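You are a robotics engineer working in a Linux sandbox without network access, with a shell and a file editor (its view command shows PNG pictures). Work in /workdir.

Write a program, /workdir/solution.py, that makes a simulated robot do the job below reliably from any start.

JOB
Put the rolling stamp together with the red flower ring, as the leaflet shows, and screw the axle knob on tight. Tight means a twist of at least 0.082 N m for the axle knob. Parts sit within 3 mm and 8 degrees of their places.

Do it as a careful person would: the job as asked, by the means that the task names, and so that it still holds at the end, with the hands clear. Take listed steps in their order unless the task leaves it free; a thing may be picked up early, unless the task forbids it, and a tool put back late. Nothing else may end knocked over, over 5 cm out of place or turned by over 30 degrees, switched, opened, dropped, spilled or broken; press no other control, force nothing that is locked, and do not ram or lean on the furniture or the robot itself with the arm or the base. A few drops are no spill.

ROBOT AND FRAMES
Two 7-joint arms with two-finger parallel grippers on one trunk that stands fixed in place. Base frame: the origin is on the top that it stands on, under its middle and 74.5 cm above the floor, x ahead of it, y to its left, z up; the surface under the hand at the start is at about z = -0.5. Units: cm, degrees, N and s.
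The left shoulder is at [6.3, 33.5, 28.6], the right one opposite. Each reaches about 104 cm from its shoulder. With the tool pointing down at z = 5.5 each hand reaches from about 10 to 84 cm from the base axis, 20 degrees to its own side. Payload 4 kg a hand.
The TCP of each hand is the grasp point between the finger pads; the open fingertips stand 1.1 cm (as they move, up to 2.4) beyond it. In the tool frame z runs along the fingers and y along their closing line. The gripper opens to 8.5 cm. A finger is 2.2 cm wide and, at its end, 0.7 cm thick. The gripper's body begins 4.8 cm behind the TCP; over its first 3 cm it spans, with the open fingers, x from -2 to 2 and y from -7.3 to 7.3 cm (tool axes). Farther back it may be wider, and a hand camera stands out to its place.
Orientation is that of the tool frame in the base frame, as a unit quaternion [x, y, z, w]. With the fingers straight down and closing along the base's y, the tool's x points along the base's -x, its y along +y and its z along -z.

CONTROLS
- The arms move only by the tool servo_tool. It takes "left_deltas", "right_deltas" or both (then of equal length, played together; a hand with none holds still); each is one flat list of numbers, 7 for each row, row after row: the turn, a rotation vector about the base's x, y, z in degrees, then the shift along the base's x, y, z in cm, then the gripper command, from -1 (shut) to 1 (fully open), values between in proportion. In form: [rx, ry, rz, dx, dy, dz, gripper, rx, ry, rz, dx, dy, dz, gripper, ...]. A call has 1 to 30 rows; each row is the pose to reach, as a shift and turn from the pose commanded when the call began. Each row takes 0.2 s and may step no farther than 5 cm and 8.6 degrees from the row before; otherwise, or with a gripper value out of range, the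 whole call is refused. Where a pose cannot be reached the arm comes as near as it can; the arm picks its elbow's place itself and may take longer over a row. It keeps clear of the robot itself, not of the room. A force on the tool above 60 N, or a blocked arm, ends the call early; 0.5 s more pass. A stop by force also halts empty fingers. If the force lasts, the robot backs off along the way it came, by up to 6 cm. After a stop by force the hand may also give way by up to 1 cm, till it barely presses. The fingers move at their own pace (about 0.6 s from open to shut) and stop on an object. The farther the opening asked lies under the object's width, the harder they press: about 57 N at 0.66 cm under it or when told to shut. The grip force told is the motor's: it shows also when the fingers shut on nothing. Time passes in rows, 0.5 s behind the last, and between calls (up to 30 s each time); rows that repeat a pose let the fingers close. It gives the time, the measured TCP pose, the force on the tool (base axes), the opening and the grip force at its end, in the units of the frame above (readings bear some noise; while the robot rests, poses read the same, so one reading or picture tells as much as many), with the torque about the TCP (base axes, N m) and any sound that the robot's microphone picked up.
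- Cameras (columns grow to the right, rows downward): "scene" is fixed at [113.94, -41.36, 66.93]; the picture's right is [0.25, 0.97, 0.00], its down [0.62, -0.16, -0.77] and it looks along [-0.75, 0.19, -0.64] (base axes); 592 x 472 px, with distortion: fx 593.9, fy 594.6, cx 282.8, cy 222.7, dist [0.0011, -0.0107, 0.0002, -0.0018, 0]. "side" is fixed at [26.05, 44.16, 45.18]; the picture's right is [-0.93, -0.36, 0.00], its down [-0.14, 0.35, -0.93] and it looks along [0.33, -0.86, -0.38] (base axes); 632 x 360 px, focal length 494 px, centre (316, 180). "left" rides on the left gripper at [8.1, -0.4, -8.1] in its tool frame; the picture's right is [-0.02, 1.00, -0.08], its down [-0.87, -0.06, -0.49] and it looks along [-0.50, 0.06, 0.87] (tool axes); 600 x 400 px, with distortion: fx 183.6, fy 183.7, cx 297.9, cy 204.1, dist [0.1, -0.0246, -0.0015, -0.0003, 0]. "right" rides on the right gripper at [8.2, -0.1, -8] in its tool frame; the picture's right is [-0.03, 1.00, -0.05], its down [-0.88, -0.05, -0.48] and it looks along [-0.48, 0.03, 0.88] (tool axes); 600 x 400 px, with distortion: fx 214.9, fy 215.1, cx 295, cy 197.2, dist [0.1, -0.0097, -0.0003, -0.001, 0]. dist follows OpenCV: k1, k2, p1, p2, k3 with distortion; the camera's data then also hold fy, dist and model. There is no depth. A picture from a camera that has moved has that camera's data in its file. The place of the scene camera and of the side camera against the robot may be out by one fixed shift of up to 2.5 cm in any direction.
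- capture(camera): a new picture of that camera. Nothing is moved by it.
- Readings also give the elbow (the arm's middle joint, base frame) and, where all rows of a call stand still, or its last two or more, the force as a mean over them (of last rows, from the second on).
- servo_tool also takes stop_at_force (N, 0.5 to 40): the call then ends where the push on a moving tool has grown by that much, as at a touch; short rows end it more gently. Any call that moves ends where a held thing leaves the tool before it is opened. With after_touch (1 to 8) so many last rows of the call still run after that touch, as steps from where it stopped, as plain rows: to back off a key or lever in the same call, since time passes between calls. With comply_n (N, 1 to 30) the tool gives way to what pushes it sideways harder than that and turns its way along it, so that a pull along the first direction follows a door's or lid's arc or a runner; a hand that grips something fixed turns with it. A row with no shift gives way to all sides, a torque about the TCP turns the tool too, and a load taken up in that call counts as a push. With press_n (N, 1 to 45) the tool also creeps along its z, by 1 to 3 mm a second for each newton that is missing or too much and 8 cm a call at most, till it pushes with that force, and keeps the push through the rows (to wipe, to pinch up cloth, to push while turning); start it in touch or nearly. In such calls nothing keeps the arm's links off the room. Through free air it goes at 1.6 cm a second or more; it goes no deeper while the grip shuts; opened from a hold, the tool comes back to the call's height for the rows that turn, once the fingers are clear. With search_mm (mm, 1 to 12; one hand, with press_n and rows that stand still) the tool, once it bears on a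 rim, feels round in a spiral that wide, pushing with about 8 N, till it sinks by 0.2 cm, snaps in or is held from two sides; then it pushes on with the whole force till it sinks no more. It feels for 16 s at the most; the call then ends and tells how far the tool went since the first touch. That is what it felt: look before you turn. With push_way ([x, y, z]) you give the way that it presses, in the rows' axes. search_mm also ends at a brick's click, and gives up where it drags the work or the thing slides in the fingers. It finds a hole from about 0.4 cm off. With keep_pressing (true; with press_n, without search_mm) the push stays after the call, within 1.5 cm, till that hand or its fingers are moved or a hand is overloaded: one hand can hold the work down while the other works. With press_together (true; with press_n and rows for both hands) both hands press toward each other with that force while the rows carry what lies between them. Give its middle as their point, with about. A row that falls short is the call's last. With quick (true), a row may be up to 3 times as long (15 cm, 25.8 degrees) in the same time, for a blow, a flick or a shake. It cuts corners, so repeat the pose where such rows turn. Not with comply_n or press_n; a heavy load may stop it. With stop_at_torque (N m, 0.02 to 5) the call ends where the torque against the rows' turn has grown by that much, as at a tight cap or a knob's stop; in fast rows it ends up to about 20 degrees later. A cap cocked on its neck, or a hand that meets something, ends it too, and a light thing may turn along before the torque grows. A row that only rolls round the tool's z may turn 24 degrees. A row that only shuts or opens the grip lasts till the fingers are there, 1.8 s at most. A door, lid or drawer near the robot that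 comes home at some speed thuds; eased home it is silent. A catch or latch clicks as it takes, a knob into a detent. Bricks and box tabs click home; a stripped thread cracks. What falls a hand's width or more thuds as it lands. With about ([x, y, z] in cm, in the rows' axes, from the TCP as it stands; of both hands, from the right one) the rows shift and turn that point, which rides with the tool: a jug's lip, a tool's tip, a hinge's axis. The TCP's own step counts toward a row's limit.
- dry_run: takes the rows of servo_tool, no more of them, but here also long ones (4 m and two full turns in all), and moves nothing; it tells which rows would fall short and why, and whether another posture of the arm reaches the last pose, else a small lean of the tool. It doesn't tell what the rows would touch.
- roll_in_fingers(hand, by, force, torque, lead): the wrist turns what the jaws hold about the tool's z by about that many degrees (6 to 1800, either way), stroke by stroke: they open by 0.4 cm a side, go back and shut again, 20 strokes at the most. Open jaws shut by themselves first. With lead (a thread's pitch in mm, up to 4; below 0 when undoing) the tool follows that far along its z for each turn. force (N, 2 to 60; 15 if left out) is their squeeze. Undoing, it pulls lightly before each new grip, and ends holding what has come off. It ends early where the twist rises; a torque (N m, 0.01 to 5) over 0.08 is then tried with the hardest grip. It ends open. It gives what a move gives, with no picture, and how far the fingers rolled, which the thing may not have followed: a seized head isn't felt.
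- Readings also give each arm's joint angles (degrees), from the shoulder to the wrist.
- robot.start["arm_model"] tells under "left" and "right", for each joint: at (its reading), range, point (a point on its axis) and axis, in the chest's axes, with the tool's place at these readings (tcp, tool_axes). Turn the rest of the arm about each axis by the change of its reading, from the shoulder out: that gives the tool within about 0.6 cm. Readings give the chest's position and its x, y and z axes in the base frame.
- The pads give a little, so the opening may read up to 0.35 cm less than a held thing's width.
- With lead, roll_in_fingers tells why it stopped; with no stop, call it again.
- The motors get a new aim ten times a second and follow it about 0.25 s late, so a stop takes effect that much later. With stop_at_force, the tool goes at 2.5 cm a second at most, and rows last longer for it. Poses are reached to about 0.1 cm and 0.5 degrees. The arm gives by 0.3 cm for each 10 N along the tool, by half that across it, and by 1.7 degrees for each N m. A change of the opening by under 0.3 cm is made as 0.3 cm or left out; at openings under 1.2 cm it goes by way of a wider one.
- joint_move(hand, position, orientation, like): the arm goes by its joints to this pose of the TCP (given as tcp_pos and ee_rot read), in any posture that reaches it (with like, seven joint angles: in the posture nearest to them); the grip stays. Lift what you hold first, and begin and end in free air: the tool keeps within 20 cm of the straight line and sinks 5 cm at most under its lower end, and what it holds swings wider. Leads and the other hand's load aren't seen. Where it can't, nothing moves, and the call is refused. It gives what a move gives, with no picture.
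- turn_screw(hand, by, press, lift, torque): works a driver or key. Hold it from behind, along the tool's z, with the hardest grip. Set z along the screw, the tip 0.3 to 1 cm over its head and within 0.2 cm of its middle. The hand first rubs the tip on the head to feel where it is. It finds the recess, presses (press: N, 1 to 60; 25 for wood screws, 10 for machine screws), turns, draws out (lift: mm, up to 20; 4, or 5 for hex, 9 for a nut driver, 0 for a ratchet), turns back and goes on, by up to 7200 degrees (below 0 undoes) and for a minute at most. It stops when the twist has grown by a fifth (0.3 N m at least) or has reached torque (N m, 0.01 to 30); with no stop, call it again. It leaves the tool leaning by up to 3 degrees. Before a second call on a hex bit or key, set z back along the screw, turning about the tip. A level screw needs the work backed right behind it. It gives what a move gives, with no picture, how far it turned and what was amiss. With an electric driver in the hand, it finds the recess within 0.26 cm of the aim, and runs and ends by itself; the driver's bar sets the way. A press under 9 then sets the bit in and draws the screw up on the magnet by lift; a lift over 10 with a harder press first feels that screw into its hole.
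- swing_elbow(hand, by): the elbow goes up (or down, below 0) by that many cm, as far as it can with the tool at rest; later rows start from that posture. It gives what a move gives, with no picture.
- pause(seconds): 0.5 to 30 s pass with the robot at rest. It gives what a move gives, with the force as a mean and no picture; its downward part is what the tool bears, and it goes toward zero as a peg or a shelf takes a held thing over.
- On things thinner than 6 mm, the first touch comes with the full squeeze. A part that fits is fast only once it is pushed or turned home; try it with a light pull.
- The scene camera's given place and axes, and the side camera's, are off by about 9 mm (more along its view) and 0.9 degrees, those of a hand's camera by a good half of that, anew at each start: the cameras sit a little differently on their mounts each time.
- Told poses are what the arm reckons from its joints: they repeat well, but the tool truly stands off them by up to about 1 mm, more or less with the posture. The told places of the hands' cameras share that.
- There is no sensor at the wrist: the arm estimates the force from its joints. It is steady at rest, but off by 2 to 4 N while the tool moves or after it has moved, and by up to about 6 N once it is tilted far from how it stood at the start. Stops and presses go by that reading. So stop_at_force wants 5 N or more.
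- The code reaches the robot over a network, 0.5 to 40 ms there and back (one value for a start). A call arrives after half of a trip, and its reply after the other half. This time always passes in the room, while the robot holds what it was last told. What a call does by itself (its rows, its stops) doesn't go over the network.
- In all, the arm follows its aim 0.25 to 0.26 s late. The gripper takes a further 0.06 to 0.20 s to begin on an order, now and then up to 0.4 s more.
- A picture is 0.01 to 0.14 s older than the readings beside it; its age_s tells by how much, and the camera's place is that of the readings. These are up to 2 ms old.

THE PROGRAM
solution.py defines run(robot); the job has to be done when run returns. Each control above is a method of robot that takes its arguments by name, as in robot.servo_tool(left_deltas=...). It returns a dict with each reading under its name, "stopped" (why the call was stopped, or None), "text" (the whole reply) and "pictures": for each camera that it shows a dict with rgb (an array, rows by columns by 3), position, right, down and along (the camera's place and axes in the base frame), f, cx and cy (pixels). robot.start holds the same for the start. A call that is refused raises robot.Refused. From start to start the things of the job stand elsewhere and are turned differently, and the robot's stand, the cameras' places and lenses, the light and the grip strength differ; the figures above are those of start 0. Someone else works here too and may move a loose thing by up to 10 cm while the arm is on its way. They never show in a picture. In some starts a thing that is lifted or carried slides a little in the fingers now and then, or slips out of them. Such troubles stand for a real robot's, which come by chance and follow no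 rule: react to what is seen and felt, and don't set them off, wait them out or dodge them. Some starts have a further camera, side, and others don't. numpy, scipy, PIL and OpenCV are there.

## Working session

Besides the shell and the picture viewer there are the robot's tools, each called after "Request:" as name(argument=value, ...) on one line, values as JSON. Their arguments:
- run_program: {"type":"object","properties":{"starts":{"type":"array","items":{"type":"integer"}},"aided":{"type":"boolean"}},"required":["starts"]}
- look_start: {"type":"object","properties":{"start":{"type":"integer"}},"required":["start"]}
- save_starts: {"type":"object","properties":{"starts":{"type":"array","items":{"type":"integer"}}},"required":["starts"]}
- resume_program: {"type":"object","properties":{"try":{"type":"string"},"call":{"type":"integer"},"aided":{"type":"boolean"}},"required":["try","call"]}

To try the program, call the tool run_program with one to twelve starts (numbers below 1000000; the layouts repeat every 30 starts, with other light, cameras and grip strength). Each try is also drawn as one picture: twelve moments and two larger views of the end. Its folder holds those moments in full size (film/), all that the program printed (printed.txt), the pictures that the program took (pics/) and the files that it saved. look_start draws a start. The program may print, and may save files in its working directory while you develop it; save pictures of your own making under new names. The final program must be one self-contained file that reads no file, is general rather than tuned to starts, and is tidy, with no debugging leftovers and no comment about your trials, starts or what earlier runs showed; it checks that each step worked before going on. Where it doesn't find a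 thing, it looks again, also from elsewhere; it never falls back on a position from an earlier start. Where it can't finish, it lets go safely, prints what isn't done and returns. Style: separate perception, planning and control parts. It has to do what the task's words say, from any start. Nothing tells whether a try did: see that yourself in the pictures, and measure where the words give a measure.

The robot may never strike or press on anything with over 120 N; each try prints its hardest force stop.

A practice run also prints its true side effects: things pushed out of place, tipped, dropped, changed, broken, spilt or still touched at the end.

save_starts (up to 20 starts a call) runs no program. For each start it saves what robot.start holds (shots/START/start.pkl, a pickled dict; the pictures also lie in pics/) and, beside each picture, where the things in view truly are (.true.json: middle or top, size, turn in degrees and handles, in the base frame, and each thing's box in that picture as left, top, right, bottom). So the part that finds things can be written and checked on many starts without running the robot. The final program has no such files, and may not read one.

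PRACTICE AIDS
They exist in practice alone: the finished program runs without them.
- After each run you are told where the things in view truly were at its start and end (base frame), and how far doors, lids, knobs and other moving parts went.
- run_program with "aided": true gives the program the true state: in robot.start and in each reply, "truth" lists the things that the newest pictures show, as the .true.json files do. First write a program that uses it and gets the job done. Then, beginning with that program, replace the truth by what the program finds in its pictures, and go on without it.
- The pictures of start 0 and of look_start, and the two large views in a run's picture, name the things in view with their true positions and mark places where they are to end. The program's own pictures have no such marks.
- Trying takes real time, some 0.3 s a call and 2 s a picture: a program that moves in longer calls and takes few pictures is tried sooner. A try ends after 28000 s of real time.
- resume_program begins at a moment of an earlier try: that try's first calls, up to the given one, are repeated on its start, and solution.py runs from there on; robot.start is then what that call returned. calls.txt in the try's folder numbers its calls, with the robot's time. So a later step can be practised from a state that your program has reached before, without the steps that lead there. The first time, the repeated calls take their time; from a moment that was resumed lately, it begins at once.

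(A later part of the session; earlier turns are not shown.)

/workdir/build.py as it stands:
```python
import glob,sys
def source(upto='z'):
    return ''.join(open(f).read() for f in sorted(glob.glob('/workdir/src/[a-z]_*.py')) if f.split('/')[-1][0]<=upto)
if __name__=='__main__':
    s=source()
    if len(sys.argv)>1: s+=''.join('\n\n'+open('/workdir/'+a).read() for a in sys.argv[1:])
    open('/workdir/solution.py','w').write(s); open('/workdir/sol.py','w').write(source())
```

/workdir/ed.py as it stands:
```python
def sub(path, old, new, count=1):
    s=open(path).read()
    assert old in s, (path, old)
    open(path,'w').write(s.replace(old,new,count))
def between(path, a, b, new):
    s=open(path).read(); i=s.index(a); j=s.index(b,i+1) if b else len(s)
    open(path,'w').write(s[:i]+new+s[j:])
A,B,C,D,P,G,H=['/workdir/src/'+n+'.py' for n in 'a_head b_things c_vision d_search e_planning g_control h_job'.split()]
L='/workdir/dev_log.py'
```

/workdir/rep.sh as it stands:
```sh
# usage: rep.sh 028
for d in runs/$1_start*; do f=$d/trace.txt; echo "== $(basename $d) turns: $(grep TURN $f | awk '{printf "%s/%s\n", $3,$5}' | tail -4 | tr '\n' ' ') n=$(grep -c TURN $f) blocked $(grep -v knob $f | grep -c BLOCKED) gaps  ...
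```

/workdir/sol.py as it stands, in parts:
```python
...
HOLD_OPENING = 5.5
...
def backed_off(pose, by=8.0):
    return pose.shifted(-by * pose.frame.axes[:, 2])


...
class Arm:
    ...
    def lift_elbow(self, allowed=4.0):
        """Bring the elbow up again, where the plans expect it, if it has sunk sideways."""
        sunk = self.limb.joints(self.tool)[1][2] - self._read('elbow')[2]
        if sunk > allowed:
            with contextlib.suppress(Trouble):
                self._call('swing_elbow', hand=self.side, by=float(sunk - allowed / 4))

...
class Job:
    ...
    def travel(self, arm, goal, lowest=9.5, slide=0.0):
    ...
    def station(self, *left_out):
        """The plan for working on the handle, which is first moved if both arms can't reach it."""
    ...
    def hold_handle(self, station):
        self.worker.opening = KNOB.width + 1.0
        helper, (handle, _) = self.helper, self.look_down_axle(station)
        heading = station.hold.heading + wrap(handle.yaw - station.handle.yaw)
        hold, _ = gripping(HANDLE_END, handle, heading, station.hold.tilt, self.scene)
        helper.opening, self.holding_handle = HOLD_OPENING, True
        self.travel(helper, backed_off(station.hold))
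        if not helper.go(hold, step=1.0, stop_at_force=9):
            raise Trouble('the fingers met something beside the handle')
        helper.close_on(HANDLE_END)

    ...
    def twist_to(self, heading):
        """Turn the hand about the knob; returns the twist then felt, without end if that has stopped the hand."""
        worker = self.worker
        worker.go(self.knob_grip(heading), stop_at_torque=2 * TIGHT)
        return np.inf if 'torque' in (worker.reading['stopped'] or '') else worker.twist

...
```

```bash
cd /workdir && cat src/a_head.py src/b_things.py src/e_planning.py
```

```text
"""Put the rolling stamp together with the red flower ring and screw its axle knob tight.

Units are cm, degrees, N and N m, in the robot's base frame unless said otherwise.
The parts of this file: things (what is known of them), perception, planning, control, the job.
"""
import contextlib
import copy
import itertools
from dataclasses import dataclass, field, replace

import cv2
import numpy as np
from scipy.ndimage import map_coordinates
from scipy.optimize import least_squares
from scipy.spatial.transform import Rotation

UP = np.array([0.0, 0.0, 1.0])


class Trouble(Exception):
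    """A step did not work out."""


def vec(*values):
    return np.array(values, float)


def norm(v):
    return np.linalg.norm(v, axis=-1)


def way(angle):
    """The level unit vector at this angle from the x axis."""
    return vec(np.cos(np.radians(angle)), np.sin(np.radians(angle)), 0)


def bearing(v):
    return np.degrees(np.arctan2(v[1], v[0]))


def wrap(angle):
    return (angle + 180) % 360 - 180


def circle(radius, count=48):
    angles = np.linspace(0, 2 * np.pi, count, endpoint=False)
    return radius * np.stack([np.cos(angles), np.sin(angles), 0 * angles], -1)


def turn(rotation_vector):
    return cv2.Rodrigues(np.radians(np.asarray(rotation_vector, float)))[0]


def turn_vector(matrix):
    return Rotation.from_matrix(matrix).as_rotvec(degrees=True)


def angle_between(a, b):
    return np.degrees(np.arccos(np.clip(a @ b / norm(a) / norm(b), -1, 1)))


@dataclass(frozen=True)
class Frame:
    """The place of a rigid thing: its origin, and its axes as columns."""
    at: np.ndarray
    axes: np.ndarray = field(default_factory=lambda: np.eye(3))

    @staticmethod
    def level(at, yaw=0.0):
        return Frame(np.array(at, float), turn(yaw * UP))

    @property
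    def yaw(self):
        return bearing(self.axes[:, 0])

    @property
    def tilt(self):
        return angle_between(self.axes[:, 2], UP)

    def out(self, points):
        return np.asarray(points) @ self.axes.T + self.at

    def into(self, points):
        return (np.asarray(points) - self.at) @ self.axes

    def shifted(self, by):
        return Frame(self.at + by, self.axes)

    def inverse(self):
        return Frame(-self.at @ self.axes, self.axes.T)

    def __matmul__(self, other):
        return Frame(self.out(other.at), self.axes @ other.axes)


# ======================================================================================
# Things
# ======================================================================================

@dataclass(frozen=True)
class Shape:
    """A body in its own frame (z up from the middle of its foot).

    tubes: (outer radius, bore radius, bottom, top), round about z.
    bars: (x from, x to, half width, bottom, top, corner radius), along x.
    sheets: (half length, half width) of a flat top at z = 0.
    """
    tubes: tuple = ()
    bars: tuple = ()
    sheets: tuple = ()

    @property
    def radius(self):
        return max(tube[0] for tube in self.tubes)

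    @property
    def height(self):
        return max((tube[3] for tube in self.tubes), default=0.0)

    def raised(self, by):
        return Shape(tuple((r, bore, z0 + by, z1 + by) for r, bore, z0, z1 in self.tubes))

    def __add__(self, other):
        return Shape(self.tubes + other.tubes, self.bars + other.bars)

    def rim_points(self):
        """Points round the outside of its tubes and bars."""
        return np.vstack([circle(r, 12) + z * UP for r, _, *heights in self.tubes for z in heights]
                         + [list(itertools.product(np.linspace(x0, x1, 7), (-half, half), (z0, z1)))
                            for x0, x1, half, z0, z1, _ in self.bars])


@dataclass(frozen=True)
class Part:
    name: str
    shape: Shape
    tint: tuple             # of its top: log red and log blue over green, log brightness, their spread
    seat: float = 0.0       # height of its foot above the handle's when it is in place
    width: float = 0.0      # where the fingers take it
    tips: float = 0.0       # height of the fingertips above its foot
    squeeze: float = 0.0    # how far under its width the jaws are set
    give: float = 0.0       # how much farther they may have to go, if it is soft
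    along: float = 0.0      # how far from its axis, along x, it is taken

    @property
    def opening(self):
        """Of the jaws that come down round it."""
        return self.width + 1.6


AXLE_RADIUS, AXLE_TOP, THREAD_PITCH = 0.4, 6.65, 0.125
AXLE_FACE = Shape(((0.32, 0, AXLE_TOP - 0.05, AXLE_TOP),))
HANDLE = Part('handle', Shape(((2.2, 0, 0, 0.5), (AXLE_RADIUS, 0, 0.5, AXLE_TOP)),
                              ((1.9, 6.5, 1.1, 0, 0.5, 0.0), (6.5, 17.5, 1.4, 0, 3.2, 0.6))),
              tint=(-0.44, -0.04, 4.75, 1.1), width=2.8, tips=0.7, squeeze=0.6, along=9.5)
SPACER = Part('spacer', Shape(((1.06, 0.46, 0, 1.0),)),
              tint=(0.17, -0.56, 4.9, 1.4), seat=0.5, width=2.12, tips=0.27, squeeze=0.45)
DRUM = Part('drum', Shape(((2.43, 0, 0, 0.4), (2.1, 0.43, 0.4, 3.1))),
            tint=(0.17, -0.29, 5.1, 0.95), seat=1.5, width=4.2, tips=1.4, squeeze=0.45)
RING = Part('flower ring', Shape(((2.65, 2.15, 0, 2.6),)),
            tint=(0.63, -0.15, 4.75, 1.25), seat=1.9, width=5.3, tips=0.6, squeeze=0.95, give=2.25)
DISC = Part('side disc', Shape(((2.44, 0, 0, 0.3), (1.1, 0.43, 0.3, 1.2))),
            tint=(0.02, -0.06, 5.45, 0.9), seat=4.6, width=2.2, tips=0.5, squeeze=0.45)
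KNOB = Part('axle knob', Shape(((1.4, 0.4, 0, 1.3),)),
            tint=(0.02, -0.04, 4.4, 0.95), seat=5.85, width=2.8, tips=0.3, squeeze=0.45)
SPARE_RING = Part('dot ring', RING.shape, tint=(0.0, -0.03, 5.0, 0.9))
ASSEMBLY_ORDER = (SPACER, DRUM, RING, DISC, KNOB)
LOOSE_THINGS = (HANDLE, SPARE_RING, *ASSEMBLY_ORDER)
TINT_SPREAD = vec(0.22, 0.33, 0.58)

BOARD_HALF, BOARD_THICKNESS = vec(27.5, 13.0), 0.7
BOARD = Shape(sheets=(tuple(BOARD_HALF),))
LEAFLET_HALF_WIDTH, LEAFLET_LENGTH, LEAFLET_LEAN, LEAFLET_DEPTH = 21.0, 30.0, 28.0, 19.3
LEAFLET_PRINT = (   # dark spots on its face: cm to the right of its middle, and up from its foot
    (-19.3, 25.8), (-9.4, 25.8), (0.6, 25.8), (10.6, 25.8), (-19.3, 12.6), (-9.4, 12.6), (-1.7, 12.7),
    (18.4, 26.0), (-15, 19.2), (-13, 19.6), (-11.5, 19.9), (-5, 20.8), (5, 20.3), (14, 21), (16, 21),
    (-16.5, 2.0), (-13.5, 2.0), (-5.1, 7.7), (1.8, 6.8), (5, 7.3), (7, 7.6), (8.7, 7.9), (11.7, 6.6),
    (15, 6.6), (17, 6.6), (18.8, 6.6))


def posts(shape, place):
    """A thing as upright posts (x, y, radius, top)."""
    if place.tilt > 30:
        return [(*place.out(shape.height / 2 * UP)[:2], shape.radius + 0.6, place.at[2] + shape.radius + 0.5)]
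    result = [(*place.at[:2], r, place.at[2] + top + r * np.sin(np.radians(place.tilt)))
              for r, _, _, top in shape.tubes]
    for x0, x1, half, _, top, _ in shape.bars:
        result += [(*place.out((x, 0, 0))[:2], half, place.at[2] + top)
                   for x in np.linspace(x0 + 1, x1 - 1, int(x1 - x0))]
    return result


def fingertip_reach(opening):
    """How far the fingertips stand beyond the TCP; they swing on links of 5.7 cm."""
    return np.sqrt(5.7 ** 2 - ((opening - 1.3) / 2) ** 2) - 3.27


# ======================================================================================
# Planning: reach, clearance and routes
# ======================================================================================

UPPER_ARM, FOREARM, HAND_LENGTH = 42.08, 31.43, 30.94
FINGERS_DOWN = np.diag([1.0, -1.0, -1.0])
HIGH = 34.0     # a TCP height at which the hand clears everything on the table
REST_DISTANCE = 34.0
WIDE_OPEN = 8.5


@dataclass(frozen=True)
class Pose:
    """A TCP pose: the camera's side faces the heading, and the fingers point tilt degrees that way."""
    at: np.ndarray
    heading: float
    tilt: float = 0.0

    @property
    def frame(self):
        return Frame(self.at, turn(self.heading * UP) @ turn((0, -self.tilt, 0)) @ FINGERS_DOWN)

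    @staticmethod
    def placing(in_tool, point, heading, tilt=0.0):
        """The pose that brings a point given in the tool's frame to this point."""
        pose = Pose(np.zeros(3), heading, tilt)
        return pose.shifted(point - pose.frame.out(in_tool))

    def shifted(self, by):
        return replace(self, at=self.at + by)

    def at_height(self, z):
        return self.shifted((z - self.at[2]) * UP)

    def blend(self, other, share):
        return Pose(*(a + share * (b - a) for a, b in zip(vars(self).values(), vars(other).values())))


def straight(start, goal, step=4.0, turn_step=8.0):
    """Poses from start (left out) to goal, no farther apart than the steps."""
    turning = np.hypot(goal.heading - start.heading, goal.tilt - start.tilt)
    count = int(max(norm(goal.at - start.at) / step, turning / turn_step) - 1e-6) + 1
    return [start.blend(goal, k / count) for k in range(1, count + 1)]


def hand_balls(opening):
    """The hand as balls (x, y, z, radius) in the tool's frame."""
    tip, inner = fingertip_reach(opening), opening / 2
    half = [(x, inner + 0.4, tip - back, 0.45) for x in (-0.7, 0, 0.7) for back in (0.45, 1.3, 2.2, 3.1)]
    half += [(0, inner + 1.5, tip - 5.1, 1.8), (0, 4.2 + opening / 8, -7.0, 2.2), (5.5, 2.5, -15.5, 3)]
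    middle = [(0, 0, -10.5, 4.3), (8.4, 0, -9.0, 3.0), (-5.3, 0, -8.8, 3.0), (0, 0, -17, 4.8), (0, 0, -24, 5)]
    return np.array(half + [(x, -y, z, r) for x, y, z, r in half] + middle)


class Limb:
    """The geometry of one arm that keeps its elbow up."""

    def __init__(self, shoulder, hand):
        self.shoulder = shoulder
        self.rest = self.raised(self.azimuth(hand), REST_DISTANCE)

    def raised(self, azimuth, distance, tilt=0.0):
        """A pose high over the table, this way from the shoulder."""
        return self.within_reach(Pose(self.shoulder + distance * way(azimuth), azimuth, tilt).at_height(HIGH))

    def azimuth(self, point):
        return bearing(point - self.shoulder)

    def distance(self, point):
        return norm((point - self.shoulder)[:2])

    def joints(self, tool):
        """The wrist and the elbow for this tool frame."""
        wrist = tool.out(-HAND_LENGTH * UP)
        span = wrist - self.shoulder
        cosine = (UPPER_ARM ** 2 + span @ span - FOREARM ** 2) / (2 * UPPER_ARM * norm(span))
        rise = np.arcsin(span[2] / norm(span)) + np.arccos(np.clip(cosine, -1, 1))
        return wrist, self.shoulder + UPPER_ARM * (np.cos(rise) * way(bearing(span)) + np.sin(rise) * UP)

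    def slack(self, pose):
        """About how many cm the pose lies inside the arm's reach; below 0 it is outside."""
        tool = pose.frame
        wrist, elbow = self.joints(tool)
        span, azimuth = norm(wrist - self.shoulder), self.azimuth(wrist)
        return min(72.0 - span, span - 26.0, (112 - angle_between(wrist - elbow, tool.axes[:, 2])) / 2,
                   (elbow - self.shoulder) @ way(azimuth) + 1,
                   (140 - abs(pose.heading - azimuth)) / 2)

    def within_reach(self, pose):
        """The pose itself, or the nearest one in reach towards or away from the shoulder."""
        outward = way(self.azimuth(pose.at))
        shifts = sorted(range(-40, 31), key=abs)
        return next((moved for moved in (pose.shifted(d * outward) for d in shifts)
                     if self.slack(moved) >= 0), pose)

    def balls(self, pose, opening):
        """Hand and arm as balls in the base frame."""
        tool = pose.frame
        wrist, elbow = self.joints(tool)
        hand = hand_balls(opening)
        links = np.r_[np.linspace(wrist, elbow, 6), np.linspace(elbow, self.shoulder, 7)[1:-1]]
        radii = np.minimum(3.7 + norm(links - self.shoulder) / 15, 5.5)     # the elbow may stray sideways
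        return np.r_[np.c_[tool.out(hand[:, :3]), hand[:, 3]], np.c_[links, radii]]

    def swing(self, start, goal):
        """Poses from start to goal on an arc about the shoulder."""
        ends = [(self.azimuth(p.at), self.distance(p.at)) for p in (start, goal)]
        poses = straight(start, goal, step=3.0, turn_step=7.0)
        polar = np.linspace(*ends, len(poses) + 1)[1:]
        return [self.within_reach(replace(pose, at=vec(*(self.shoulder + r * way(a))[:2], pose.at[2])))
                for pose, (a, r) in zip(poses[:-1], polar)] + [goal]


@dataclass
class Obstacles:
    """What a hand has to keep clear of, each with its margin included."""
    floor: float
    posts: np.ndarray
    leaflet: Frame
    doubt: float            # of the leaflet's place
    balls: np.ndarray = field(default_factory=lambda: np.zeros((0, 4)))

    def beside(self, limb, pose, opening):
        """The same with the other arm at this pose."""
        return replace(self, balls=limb.balls(pose, opening) + (0, 0, 0, 1.0))

    def clearance(self, balls):
        centres, radii = balls[:, :3], balls[:, 3]
        aside = norm(centres[:, None, :2] - self.posts[:, :2]) - self.posts[:, 2]
        above = centres[:, 2:] - self.posts[:, 3]
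        to_posts = np.where((aside > 0) & (above > 0), np.hypot(aside, above), np.maximum(aside, above))
        to_balls = norm(centres[:, None] - self.balls[:, :3]) - self.balls[:, 3]
        x, y, z = self.leaflet.into(centres).T
        lean = np.radians(LEAFLET_LEAN)
        faces = abs(x) - LEAFLET_HALF_WIDTH, z * np.sin(lean) - y * np.cos(lean), y + 0.19 * z - LEAFLET_DEPTH
        to_leaflet = np.maximum(np.max(faces, 0) - self.doubt, z - LEAFLET_LENGTH * np.cos(lean) - 1.0)
        to_floor = np.where(radii > 1, centres[:, 2] - self.floor, np.inf)
        return (np.c_[to_posts, to_balls, to_leaflet, to_floor].min(1) - radii).min()


def as_balls(points):
    return np.c_[points, np.full(len(points), 0.3)]


def route(limb, start, goal, obstacles, opening, load=np.zeros((0, 3)), lowest=9.5):
    """Poses of a clear way from start to goal, low but at least lowest over the board; None if there is none.

    load: points of what the hand holds, in the tool's frame.
    """
    def clearance(pose):
        return obstacles.clearance(np.r_[limb.balls(pose, opening), as_balls(pose.frame.out(load))])

    ends = [(pose.at, min(clearance(pose) - 0.1, 0.5)) for pose in (start, goal)]
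    least_slack = min(limb.slack(start), limb.slack(goal), 0) - 0.5

    def passable(pose):
        needed = min([0.5] + [allowed for at, allowed in ends if norm((pose.at - at)[:2]) < 5])
        return limb.slack(pose) >= least_slack and clearance(pose) >= needed

    for height in (*(obstacles.floor + lowest + vec(0, 4, 10)), HIGH - 6, HIGH, HIGH + 6):
        up, over = (limb.within_reach(p.at_height(height)) if p.at[2] < height else p for p in (start, goal))
        for crossing in (straight, limb.swing):
            corners = [start, up, *crossing(up, over), goal]
            legs = [(a, b) for a, b in zip(corners, corners[1:]) if a is not b]
            if all(passable(pose) for a, b in legs for pose in straight(a, b, step=2.0)):
                return [pose for a, b in legs for pose in straight(a, b, step=4.5, turn_step=8.4)]
    return None


def room(limb, pose, obstacles, opening, reserve=0.0):
    """The clearance of the arm at a pose; far below 0 if the pose is out of reach."""
    return obstacles.clearance(limb.balls(pose, opening)) if limb.slack(pose) >= reserve else -9.0


# ======================================================================================
# Planning: looks, grips and places to work at
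# ======================================================================================

UNDER_CAMERA = vec(8.2, 0, 9)   # a spot of the tool's frame that the camera sees straight along the fingers
GRIP_TILTS = (0, 10, -10, 20, -20, 30, -30, 37, -37, 45, -45)
GRIP_SKEWS = (0, 15, -15, 30, -30)     # between the jaws and the handle's sides
OTHER_GRIPS = (7.7, 12.0, 14.5)        # along the handle, where its middle is blocked
HANDLE_END = replace(HANDLE, along=14.5, squeeze=0.4)
HOLD_OPENING = 5.5
FREE_STRIP = 35.0   # this far beside the board's middle the leaflet reaches, so there is no wall


def attitudes(limb, point, tilts=GRIP_TILTS, wish=(0, 0), tilt_cost=1 / 4):
    """Headings and tilts for working at a point, each with its cost; the nearest to the wish first."""
    return sorted((abs(swing - wish[0]) / 60 + abs(tilt - wish[1]) * tilt_cost, limb.azimuth(point) + swing, tilt)
                  for swing in range(-135, 136, 15) for tilt in tilts)


def lengthwise(limb, handle, part, tilts=GRIP_TILTS, skews=(0,)):
    """The attitudes in which the fingers close across the handle's grip."""
    azimuth = limb.azimuth(handle.out((part.along, 0, 0)))
    return sorted((abs(swing) / 60 + abs(tilt) / 20 + abs(skew) / 3, azimuth + swing, tilt)
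                  for skew in skews for swing in wrap(handle.yaw + skew - azimuth + vec(0, 180)) for tilt in tilts)


def plan_overview(limb, azimuth, board):
    """A pose to see the table from, swung inward if it lies so far beside the board that a wall may be there."""
    poses = (limb.raised(azimuth - np.sign(limb.shoulder[1]) * swing, 50, 25) for swing in range(0, 61, 5))
    return min(poses, key=lambda pose: max(abs(board.into(pose.at)[1]), FREE_STRIP))


def plan_rest(limb, scene):
    """Where an idle arm waits: swung outward, unless that is to the leaflet's side, where a wall may be."""
    sense = np.sign(np.cross(scene.leaflet.axes[:, 1], way(limb.rest.heading))[2])
    outward = sense == np.sign(limb.shoulder[1])
    return limb.raised(limb.rest.heading + 40 * sense, REST_DISTANCE) if outward else limb.rest


def plan_look(limb, point, spot, wish, obstacles, opening):
    """A clear pose that has the point at this spot of the tool's frame, or higher; None if there is none."""
    for _, heading, tilt in attitudes(limb, point, wish=wish, tilt_cost=1 / 20):
        pose = Pose.placing(spot, point, heading, tilt)
        pose = pose.at_height(max(pose.at[2], obstacles.floor + 11))
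        if room(limb, pose, obstacles, opening) >= 1.0:
            return pose
    return None


def gripping(part, place, heading, tilt, scene):
    """The pose at which the fingers close on a part, and how far up its side their tips then are."""
    axis, reach = place.axes[:, 2], fingertip_reach(part.width)
    lean = Pose(place.at, heading, tilt).frame.axes[:, 0] @ axis
    off_middle = -0.6 * np.clip(lean / 0.4, -1, 1)
    height = part.tips + (1.1 - abs(off_middle)) * abs(lean)
    pose = Pose.placing((off_middle, 0, reach), place.out((part.along, 0, height)), heading, tilt)
    corners = pose.frame.out([(x, side * (part.width / 2 + y), reach)
                              for x in (-1.1, 0, 1.1) for y in (0, 1.5) for side in (-1, 1)])
    lift = max(0.0, (scene.ground(corners, margin=0.2) + 0.15 - corners[:, 2]).max())
    return pose.shifted(lift * axis), height + lift


def looks_before(grip, part, place, floor):
    """Two poses to look at a part from: one with the camera over it, one just over the grip."""
    facing_axle = abs(wrap(grip.heading - place.yaw)) > 90     # the camera sees little ahead of itself
    top = place.out((part.along / 2 if facing_axle else part.along, 0, part.shape.height))
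    over = Pose.placing(UNDER_CAMERA, top, grip.heading, grip.tilt)
    return over.at_height(max(over.at[2], floor + 10)), grip.shifted((part.shape.height - part.tips + 1.5) * UP)


def squared_up(part, place, grip):
    """A part's place once the jaws have closed on it: they turn the handle parallel to them."""
    if part is not HANDLE:
        return place
    yaw = place.yaw + wrap(2 * (grip.heading - place.yaw)) / 2
    return Frame.level(place.out((part.along, 0, 0)) - part.along * way(yaw), yaw)


def opening_for(part, place, grip):
    return part.opening if norm(squared_up(part, place, grip).at - place.at) < 1.5 else WIDE_OPEN


def grip_options(limb, part, place, tilts):
    """Ways to take a part, as (cost, heading, tilt, along); the handle off its middle only if need be."""
    if part is not HANDLE:
        return [(*option, part.along) for option in attitudes(limb, place.at, tilts)]
    middle = [(*option, part.along) for option in lengthwise(limb, place, part, tilts, GRIP_SKEWS)]
    return sorted(middle + [(cost + 3 + abs(along - part.along) / 5, *attitude, along)
                            for cost, *attitude in lengthwise(limb, place, part, tilts) for along in OTHER_GRIPS])


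def grips(limb, part, place, scene, obstacles, tilts=GRIP_TILTS):
    """The poses in which the part can be looked at and taken, the best first."""
    found = []
    for cost, heading, tilt, along in grip_options(limb, part, place, tilts):
        grip, tips = gripping(replace(part, along=along), place, heading, tilt, scene)
        cant = abs(90 - angle_between(grip.frame.axes[:, 1], place.axes[:, 2]))
        if cant > 6 or tips > part.shape.height - 0.25 or (found and cost > min(found)[0] + 3):
            continue
        opening = opening_for(part, place, grip)
        gap = room(limb, grip, obstacles, opening)
        if opening > part.opening:
            gap = min(gap, obstacles.clearance(as_balls(squared_up(part, place, grip).out(part.shape.rim_points()))))
        if gap >= 0.15 and all(room(limb, look, obstacles, opening) >= 0.3
                               for look in looks_before(grip, part, place, obstacles.floor)):
            found.append((cost + cant / 4 + 5 * (tips - part.tips) + max(1.5 - gap, 0), heading, tilt, along, grip))
    return [grip for *_, grip in sorted(found)]


def board_spots(scene, step):
    x, y = (np.arange(-half, half + 0.1, step) for half in BOARD_HALF - 3.5)
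    return scene.board.out([(*spot, 0) for spot in itertools.product(x, y)])


def plan_lay_down(limb, part, held, scene, obstacles):
    """The poses that stand a held part on a free spot where it can be taken from straight above."""
    axis = held.axes[:, 2]
    tilt = np.degrees(np.arctan2(axis[0], -axis[2]))
    body = scene.shape(part).rim_points()
    for spot in sorted(board_spots(scene, 2.0), key=lambda spot: abs(limb.distance(spot) - 48 - tilt / 3)):
        for _, heading, _ in attitudes(limb, spot, (tilt,)):
            pose = Pose.placing(held.at, spot, heading, tilt)
            place = Frame.level(spot, (pose.frame @ held).yaw)
            if (scene.inset(place.out(body)).min() > 0 and obstacles.clearance(as_balls(place.out(body))) >= 3.0
                    and room(limb, pose, obstacles, part.opening, 1.0) >= 1.0):
                if grips(limb, part, place, scene, obstacles, (0,)):
                    yield pose
                break


@dataclass
class Station:
    """How the arms work on the handle at one place."""
    handle: Frame
    heading: float          # of the hand that puts the parts on
    hold: Pose              # of the hand that keeps the handle from turning
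    stroke: tuple           # the headings from and to which the knob is turned


def over_axle(handle, heading):
    """The pose that has the camera straight over the axle."""
    return Pose.placing(UNDER_CAMERA, handle.at + AXLE_TOP * UP, heading)


def backed_off(pose, by=8.0):
    return pose.shifted(-by * pose.frame.axes[:, 2])


def plan_stroke(worker, handle, obstacles, reserve):
    """The headings from and to which the hand can turn the knob, half a turn apart at the most."""
    azimuth = worker.azimuth(handle.at)

    def clear(heading):
        return room(worker, Pose(handle.at + 8.5 * UP, heading), obstacles, 3.8, reserve) >= 0.5 + reserve / 2

    runs = [list(run) for ok, run in itertools.groupby(azimuth + np.arange(-130, 131, 10), clear) if ok]
    run = max(runs, key=len, default=[azimuth])
    last = max(run[0], min(azimuth - 75, run[-1] - 150))
    return min(run[-1], last + 150), last


def plan_station(worker, helper, handle, scene, obstacles, reserve=0.0):
    """How both arms can work on the handle at this place; None if they can't."""
    if (scene.inset(handle.out([(0, 0, 0), (12, 0, 0)])) < (1.5 + reserve / 2, 0.5)).any():
        return None

    def awkwardness(heading):
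        """From across the handle, the camera sees all of its grip."""
        askew = abs(abs(wrap(heading - handle.yaw)) - 100)
        return abs(heading - worker.azimuth(handle.at) - 20) + 3 * max(askew - 30, 0)

    gap, options = 0.5 + reserve / 2, []
    for _, heading, tilt in lengthwise(helper, handle, HANDLE_END, (30, -30, 40, -40, 20, -20, 50)):
        hold = gripping(HANDLE_END, handle, heading, tilt, scene)[0]
        if all(room(helper, pose, obstacles, HOLD_OPENING, reserve) >= gap for pose in (hold, backed_off(hold))):
            shared = obstacles.beside(helper, hold, HOLD_OPENING)
            options.append((hold, shared, plan_stroke(worker, handle, shared, reserve)))
    for hold, shared, (first, last) in sorted(options, key=lambda option: round(np.diff(option[2])[0])):
        if first - last < 70 + 20 * reserve:
            break
        for heading in sorted(np.arange(last, first + 1, 10), key=awkwardness):
            watch = over_axle(handle, heading)
            needs = ((watch, shared, 6.9), (Pose(handle.at + 3 * UP, heading), obstacles, 3.1),
                     (Pose(handle.at + 5 * UP, heading), obstacles, 6.3))
            if all(room(worker, *need, reserve) >= gap for need in needs):
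                way_in = obstacles.beside(worker, watch, 3.8 + reserve)
                if route(helper, helper.rest, backed_off(hold), way_in, HOLD_OPENING):
                    return Station(handle, heading, hold, (first, last))
    return None


def plan_relocation(worker, helper, grip, held, scene, obstacles):
    """The poses that stand the held handle where both arms can work on it, the nearest first."""
    now = grip.frame @ held
    places = [Frame.level(spot, now.yaw + swing) for spot in board_spots(scene, 2.7) for swing in range(-180, 180, 15)]
    places.sort(key=lambda place: norm(place.at - now.at) + abs(wrap(place.yaw - now.yaw)) / 12)
    body = scene.shape(HANDLE).rim_points()
    for (reserve, gap), place in itertools.product(((2.0, 3.0), (0.7, 1.5)), places):
        if (scene.inset(place.out((14, 0, 0))) < 1
                or worker.slack(Pose(place.at + 14 * UP, worker.azimuth(place.at))) < reserve
                or obstacles.clearance(as_balls(place.out(body))) < gap):
            continue
        pose = carried_to(worker, held, grip, place)
        if (room(worker, pose, obstacles, HANDLE.opening, 0.7) >= 0.7
                and plan_station(worker, helper, place, scene, obstacles, reserve)):
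            yield pose


def carried_to(limb, held, grip, place):
    """The pose, tilted like the grip, that brings what is held to this place."""
    azimuth = limb.azimuth(place.at)
    heading = azimuth + wrap(grip.heading + place.yaw - (grip.frame @ held).yaw - azimuth)
    return Pose.placing(held.at, place.at, heading, grip.tilt)
```

```bash
cd /workdir && export OMP_NUM_THREADS=1 && python - <<'E'
from ed import *
sub(H,'''        helper.opening, self.holding_handle = HOLD_OPENING, True
        self.travel(helper, backed_off(station.hold))''','''        helper.opening, self.holding_handle = HOLD_OPENING, True
        self.worker.lift_elbow(allowed=0.8)
        self.travel(helper, backed_off(station.hold))''')
sub(H,'''"""Turn the hand about the knob; returns the twist then felt, without end if that has stopped the hand."""''','''"""Turn the hand about the knob; returns the twist then felt, or infinity if it has stopped the hand."""''')
E
python build.py dev_log.py && python -c "import ast;ast.parse(open('solution.py').read())" && awk 'length>120' sol.py | wc -l
```

```text
0
```

Request:
run_program(starts=[151,73,167,265,246,155], aided=true)

```text
start 151: the program ran to its end; ended at 570 s after 308 calls; force stops 0; side effects: none; picture: runs/070_start151/film.png
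truly, at the start (base frame, cm): roller handle middle [55.0, -21.0, 3.9], turned -35.0 degrees; spacer middle [69.5, -9.8, 0.7], turned 68.0 degrees; roller drum middle [88.3, -22.8, 2.1], turned 16.0 degrees; flower ring middle [56.0, -6.7, 1.9], turned -5.0 degrees; side disc middle [40.8, -5.6, 1.2], turned 160.0 degrees; axle knob middle [51.1, 0.6, 1.2], turned -49.0 degrees; rolling stamp leaflet middle [45.9, -44.2, 13.1], turned 149.0 degrees; project board middle [60.5, -20.5, 0.2], turned 148.0 degrees; dot ring middle [71.2, -35.4, 1.9], turned 148.0 degrees
truly, at the end (base frame, cm): roller handle middle [42.0, -15.4, 3.9], turned 161.0 degrees; spacer middle [49.2, -17.9, 1.6], turned 61.0 degrees; roller drum middle [49.2, -17.9, 3.6], turned 46.0 degrees; flower ring middle [49.3, -17.9, 3.8], turned 0.0 degrees; side disc middle [49.2, -17.9, 5.8], turned 166.0 degrees; axle knob middle [49.2, -17.9, 7.1], turned -51.0 degrees; rolling stamp leaflet middle [45.9, -44.2, 13.1], turned 149.0 degrees
The stamp is put together and its axle knob is tight.
calls 308 pics 56 clock 570.2 real 1151

start 73: the program ran to its end; ended at 559 s after 297 calls; force stops 0; side effects: none; picture: runs/070_start73/film.png
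truly, at the start (base frame, cm): roller handle middle [25.4, 51.2, 3.9], turned -147.0 degrees; spacer middle [60.8, 63.4, 1.0], turned -123.0 degrees; roller drum middle [32.5, 41.1, 2.1], turned -97.0 degrees; flower ring middle [43.1, 34.8, 1.9], turned -48.0 degrees; side disc middle [22.3, 40.2, 1.1], turned 91.0 degrees; axle knob middle [32.3, 29.9, 1.2], turned -4.0 degrees; project board middle [40.3, 46.0, 0.2], turned -153.0 degrees; dot ring middle [58.6, 47.6, 1.9], turned -153.0 degrees; rolling stamp leaflet middle [55.5, 15.4, 13.1], turned -150.0 degrees
truly, at the end (base frame, cm): roller handle middle [45.4, 51.3, 3.9], turned -117.0 degrees; spacer middle [48.9, 58.1, 1.5], turned -136.0 degrees; roller drum middle [49.0, 58.1, 3.6], turned -55.0 degrees; flower ring middle [48.9, 58.1, 3.8], turned -38.0 degrees; side disc middle [48.9, 58.1, 5.7], turned 83.0 degrees; axle knob middle [48.9, 58.1, 7.1], turned 78.0 degrees; project board middle [40.3, 46.0, 0.2], turned -153.0 degrees; dot ring middle [58.6, 47.5, 1.9], turned -153.0 degrees; rolling stamp leaflet middle [55.5, 15.4, 13.1], turned -150.0 degrees
The stamp is put together and its axle knob is tight.
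calls 297 pics 52 clock 559.2 real 1125

start 167: the program ran to its end; ended at 48 s after 40 calls; force stops 0; side effects: none; picture: runs/070_start167/film.png
truly, at the start (base frame, cm): roller handle middle [44.8, 29.8, 3.7], turned -102.0 degrees; spacer middle [91.7, 44.4, 0.9], turned -67.0 degrees; roller drum middle [47.8, 12.6, 1.9], turned 21.0 degrees; flower ring middle [69.4, 28.4, 1.7], turned -138.0 degrees; side disc middle [60.1, 41.0, 1.0], turned -129.0 degrees; axle knob middle [70.7, 41.8, 1.0], turned -39.0 degrees; rolling stamp leaflet middle [64.3, 0.0, 13.0], turned -167.0 degrees
truly, at the end (base frame, cm): roller handle middle [44.8, 29.8, 3.7], turned -102.0 degrees; spacer middle [91.7, 44.4, 0.9], turned -67.0 degrees; roller drum middle [47.8, 12.6, 1.9], turned 21.0 degrees; flower ring middle [69.4, 28.4, 1.7], turned -138.0 degrees; side disc middle [60.1, 41.0, 1.0], turned -129.0 degrees; axle knob middle [70.7, 41.8, 1.0], turned -39.0 degrees; rolling stamp leaflet middle [64.3, 0.0, 13.0], turned -167.0 degrees; project board middle [69.7, 30.5, 0.0], turned -168.0 degrees
the left arm refused a move (it found no way there; nothing moved); trying again
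the left arm refused a move (it found no way there; nothing moved); trying again
the left arm refused a move (it found no way there; nothing moved); trying again
the left arm refused a move (it found no way there; nothing moved); trying again
the left arm refused a move (it found no way there; nothing moved); trying again
the left arm refused a move (it found no way there; nothing moved); trying again
the left arm refused a move (it found no way there; nothing moved); trying again
the left arm refused a move (it found no way there; nothing moved). Not done: finding the board, finding the parts, putting on the spacer, putting on the drum, putting on the flower ring, putting on the side disc, putting on the axle knob, screwing the axle knob tight.
calls 32 pics 0 clock 47.6 real 66

start 265: the program ran to its end; ended at 576 s after 298 calls; force stops 0; side effects: none; picture: runs/070_start265/film.png
truly, at the start (base frame, cm): roller handle middle [66.1, 36.1, 3.8], turned 133.0 degrees; spacer middle [50.5, 38.0, 0.9], turned 114.0 degrees; roller drum middle [49.8, 17.5, 2.0], turned 38.0 degrees; flower ring middle [38.4, 34.5, 1.7], turned -147.0 degrees; side disc middle [27.9, 22.2, 1.0], turned -156.0 degrees; axle knob middle [43.5, 24.5, 1.1], turned 31.0 degrees; rolling stamp leaflet middle [40.9, -6.5, 13.0], turned -164.0 degrees; project board middle [46.8, 25.1, 0.1], turned -172.0 degrees; dot ring middle [64.6, 20.7, 1.7], turned -172.0 degrees
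truly, at the end (base frame, cm): roller handle middle [62.9, 28.1, 3.8], turned -168.0 degrees; spacer middle [70.4, 29.7, 1.4], turned 169.0 degrees; roller drum middle [70.4, 29.7, 3.5], turned 119.0 degrees; flower ring middle [70.5, 29.8, 3.6], turned -87.0 degrees; side disc middle [70.4, 29.7, 5.6], turned -68.0 degrees; axle knob middle [70.4, 29.7, 7.0], turned 106.0 degrees; rolling stamp leaflet middle [40.9, -6.5, 13.0], turned -164.0 degrees; project board middle [46.8, 25.1, 0.1], turned -172.0 degrees
The stamp is put together and its axle knob is tight.
calls 298 pics 49 clock 576.5 real 1219

start 246: the program ran to its end; ended at 563 s after 303 calls; force stops 0; side effects: none; picture: runs/070_start246/film.png
truly, at the start (base frame, cm): roller handle middle [43.9, 51.3, 3.5], turned 40.0 degrees; spacer middle [61.5, 63.4, 0.7], turned -74.0 degrees; roller drum middle [20.5, 44.6, 1.8], turned 108.0 degrees; flower ring middle [30.2, 53.7, 1.5], turned -52.0 degrees; side disc middle [34.0, 32.6, 0.8], turned -53.0 degrees; axle knob middle [51.3, 42.9, 0.9], turned 28.0 degrees; rolling stamp leaflet middle [45.6, 17.8, 12.8], turned -140.0 degrees; dot ring middle [59.1, 53.9, 1.5], turned -143.0 degrees; project board middle [41.3, 49.2, -0.1], turned -143.0 degrees
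truly, at the end (base frame, cm): roller handle middle [37.7, 48.6, 3.5], turned -100.0 degrees; spacer middle [39.1, 56.2, 1.2], turned -77.0 degrees; roller drum middle [39.1, 56.2, 3.3], turned 98.0 degrees; flower ring middle [39.0, 56.2, 3.4], turned -64.0 degrees; side disc middle [39.1, 56.1, 5.4], turned 23.0 degrees; axle knob middle [39.0, 56.2, 6.7], turned 45.0 degrees; project board middle [41.3, 49.2, -0.1], turned -143.0 degrees; rolling stamp leaflet middle [45.6, 17.8, 12.8], turned -140.0 degrees; dot ring middle [59.1, 53.9, 1.5], turned -143.0 degrees
The stamp is put together and its axle knob is tight.
calls 303 pics 54 clock 562.8 real 1118

start 155: the program ran to its end; ended at 359 s after 184 calls; force stops 0; side effects: none; picture: runs/070_start155/film.png
truly, at the start (base frame, cm): roller handle middle [55.3, -5.8, 3.5], turned 178.0 degrees; spacer middle [76.7, -18.8, 0.7], turned -166.0 degrees; roller drum middle [71.8, -13.0, 1.7], turned 0.0 degrees; flower ring middle [49.0, -13.4, 1.5], turned -171.0 degrees; side disc middle [52.7, -20.1, 0.8], turned 6.0 degrees; axle knob middle [40.5, -13.7, 0.8], turned -161.0 degrees; rolling stamp leaflet middle [42.6, -40.0, 12.7], turned 148.0 degrees; project board middle [59.3, -13.6, -0.2], turned 145.0 degrees; dot ring middle [69.3, -29.1, 1.5], turned 145.0 degrees
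truly, at the end (base frame, cm): roller handle middle [55.3, -5.8, 3.5], turned 178.0 degrees; spacer middle [50.0, -2.3, 1.2], turned 139.0 degrees; roller drum middle [71.8, -13.0, 1.7], turned 0.0 degrees; flower ring middle [49.0, -13.4, 1.5], turned -171.0 degrees; side disc middle [52.7, -20.1, 0.8], turned 6.0 degrees; axle knob middle [40.5, -13.7, 0.8], turned -161.0 degrees; rolling stamp leaflet middle [42.6, -40.0, 12.7], turned 148.0 degrees; project board middle [59.3, -13.6, -0.2], turned 145.0 degrees; dot ring middle [69.3, -29.1, 1.5], turned 145.0 degrees
the right hand did not arrive (stopped in row 3 (right hand): the held thing left the tool; the commanded pose is now the measured one); trying again
the spacer is not on the axle; trying again
the right hand did not arrive (stopped in row 5 (right hand): the held thing left the tool; the commanded pose is now the measured one); trying again
the spacer was not found; trying again
the spacer was not found; trying again
the spacer was not found; trying again
the spacer was not found; trying again
the spacer was not found. Not done: putting on the spacer, putting on the drum, putting on the flower ring, putting on the side disc, putting on the axle knob, screwing the axle knob tight.
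calls 184 pics 73 clock 359.4 real 433
```

```bash
cd /workdir && bash rep.sh 070; grep -h TRY runs/070_start*/trace.txt; echo; head -12 runs/070_start167/trace.txt; head -20 runs/070_start167/calls.txt | cut -c1-400
```

```text
== 070_start151 turns: 0/6.03 0/5.97 0/5.92 1/5.88  n=15 blocked 0 gaps 0.01 0.01 0.02 -0.02 -0.03 0.00  minelbow 44.9 lifts 2 0
== 070_start155 turns:  n=0 blocked 0 gaps  minelbow 46.8 lifts 7 0
== 070_start167 turns:  n=0 blocked 0 gaps  minelbow 62.98 lifts 0 0
== 070_start246 turns: 0/6.03 0/5.97 0/5.92 1/5.87  n=15 blocked 0 gaps -0.00 -0.02 0.00 -0.03 -0.03 0.01  minelbow 47.4 lifts 3 0
== 070_start265 turns: 0/5.97 0/5.92 0/5.87 0/5.85  n=16 blocked 0 gaps 0.04 -0.01 0.03 0.01 0.00 0.02  minelbow 44.7 lifts 14 0
== 070_start73 turns: 0/6.03 0/5.97 0/5.92 1/5.90  n=15 blocked 0 gaps 0.02 -0.01 0.01 -0.01 -0.02 -0.03  minelbow 44.48 lifts 5 0
   TRY True height 5.88 [0.06, -0.05, 0.03, -0.02, 0.02, -0.11] [0.34, 0.39]
   TRY True height 5.87 [-0.16, -0.07, -0.12, -0.09, -0.21, -0.08] [inf, 0.34]
   TRY True height 5.85 [-0.13, -0.15, -0.16, -0.15, -0.16, -0.1] [0.3, 0.33]
   TRY True height 5.90 [-0.08, -0.02, -0.11, -0.18, -0.11, 0.04] [0.12, inf]

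1 l t 3.8 ['find_table', 'draw_in'] [44.17, 60.94, 34.02] F [-0.1, 0.1, 0.4] T -0.18 el 67.28 w 8.51 0.1  
2 l t 7.8 ['find_table', 'draw_in'] [49.26, 13.77, 33.96] F [-0.6, 0.5, 0.2] T -0.2 el 62.98 w 8.51 0.0  
3 r t 8.5 ['find_table', 'draw_in'] [37.51, 1.87, 34.0] F [1.9, -0.4, -0.4] T 0.0 el 67.63 w 8.51 0.1  
4 r t 9.2 ['find_table', 'draw_in'] [36.6, 2.66, 33.94] F [1.7, -1.0, 0.3] T -0.04 el 67.58 w 8.51 0.0  
PRINT the left arm refused a move (it found no way there; nothing moved); trying again
5 l t 12.4 ['find_table', 'draw_in'] [49.25, 13.83, 33.97] F [-0.6, 0.5, 0.2] T -0.19 el 62.98 w 8.51 0.0  
6 l t 13.1 ['find_table', 'draw_in'] [49.2, 13.69, 33.98] F [-0.7, 0.6, -0.3] T -0.13 el 63.0 w 8.51 0.1  
7 r t 13.8 ['find_table', 'draw_in'] [36.61, 2.64, 34.08] F [1.4, -0.7, 1.1] T -0.02 el 67.62 w 8.51 0.2  
8 r t 14.5 ['find_table', 'draw_in'] [36.61, 2.63, 34.07] F [1.3, -0.7, 1.0] T -0.03 el 67.62 w 8.51 0.0  
PRINT the left arm refused a move (it found no way there; nothing moved); trying again
9 l t 17.6 ['find_table', 'draw_in'] [49.2, 13.7, 33.98] F [-0.7, 0.6, -0.3] T -0.13 el 63.0 w 8.51 0.1  
10 l t 18.3 ['find_table', 'draw_in'] [49.21, 13.7, 33.98] F [-0.8, 0.6, -0.4] T -0.13 el 63.0 w 8.51 0.0  
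1 3.8 s servo_tool
2 7.8 s servo_tool
3 8.5 s servo_tool
4 9.2 s servo_tool
5 12.4 s servo_tool
6 13.1 s servo_tool
7 13.8 s servo_tool
8 14.5 s servo_tool
9 17.6 s servo_tool
10 18.3 s servo_tool
11 19.0 s servo_tool
12 19.7 s servo_tool
13 22.9 s servo_tool
14 23.6 s servo_tool
15 25.6 s servo_tool
16 26.3 s servo_tool
17 29.5 s servo_tool
18 30.2 s servo_tool
19 30.9 s servo_tool
20 31.6 s servo_tool
```

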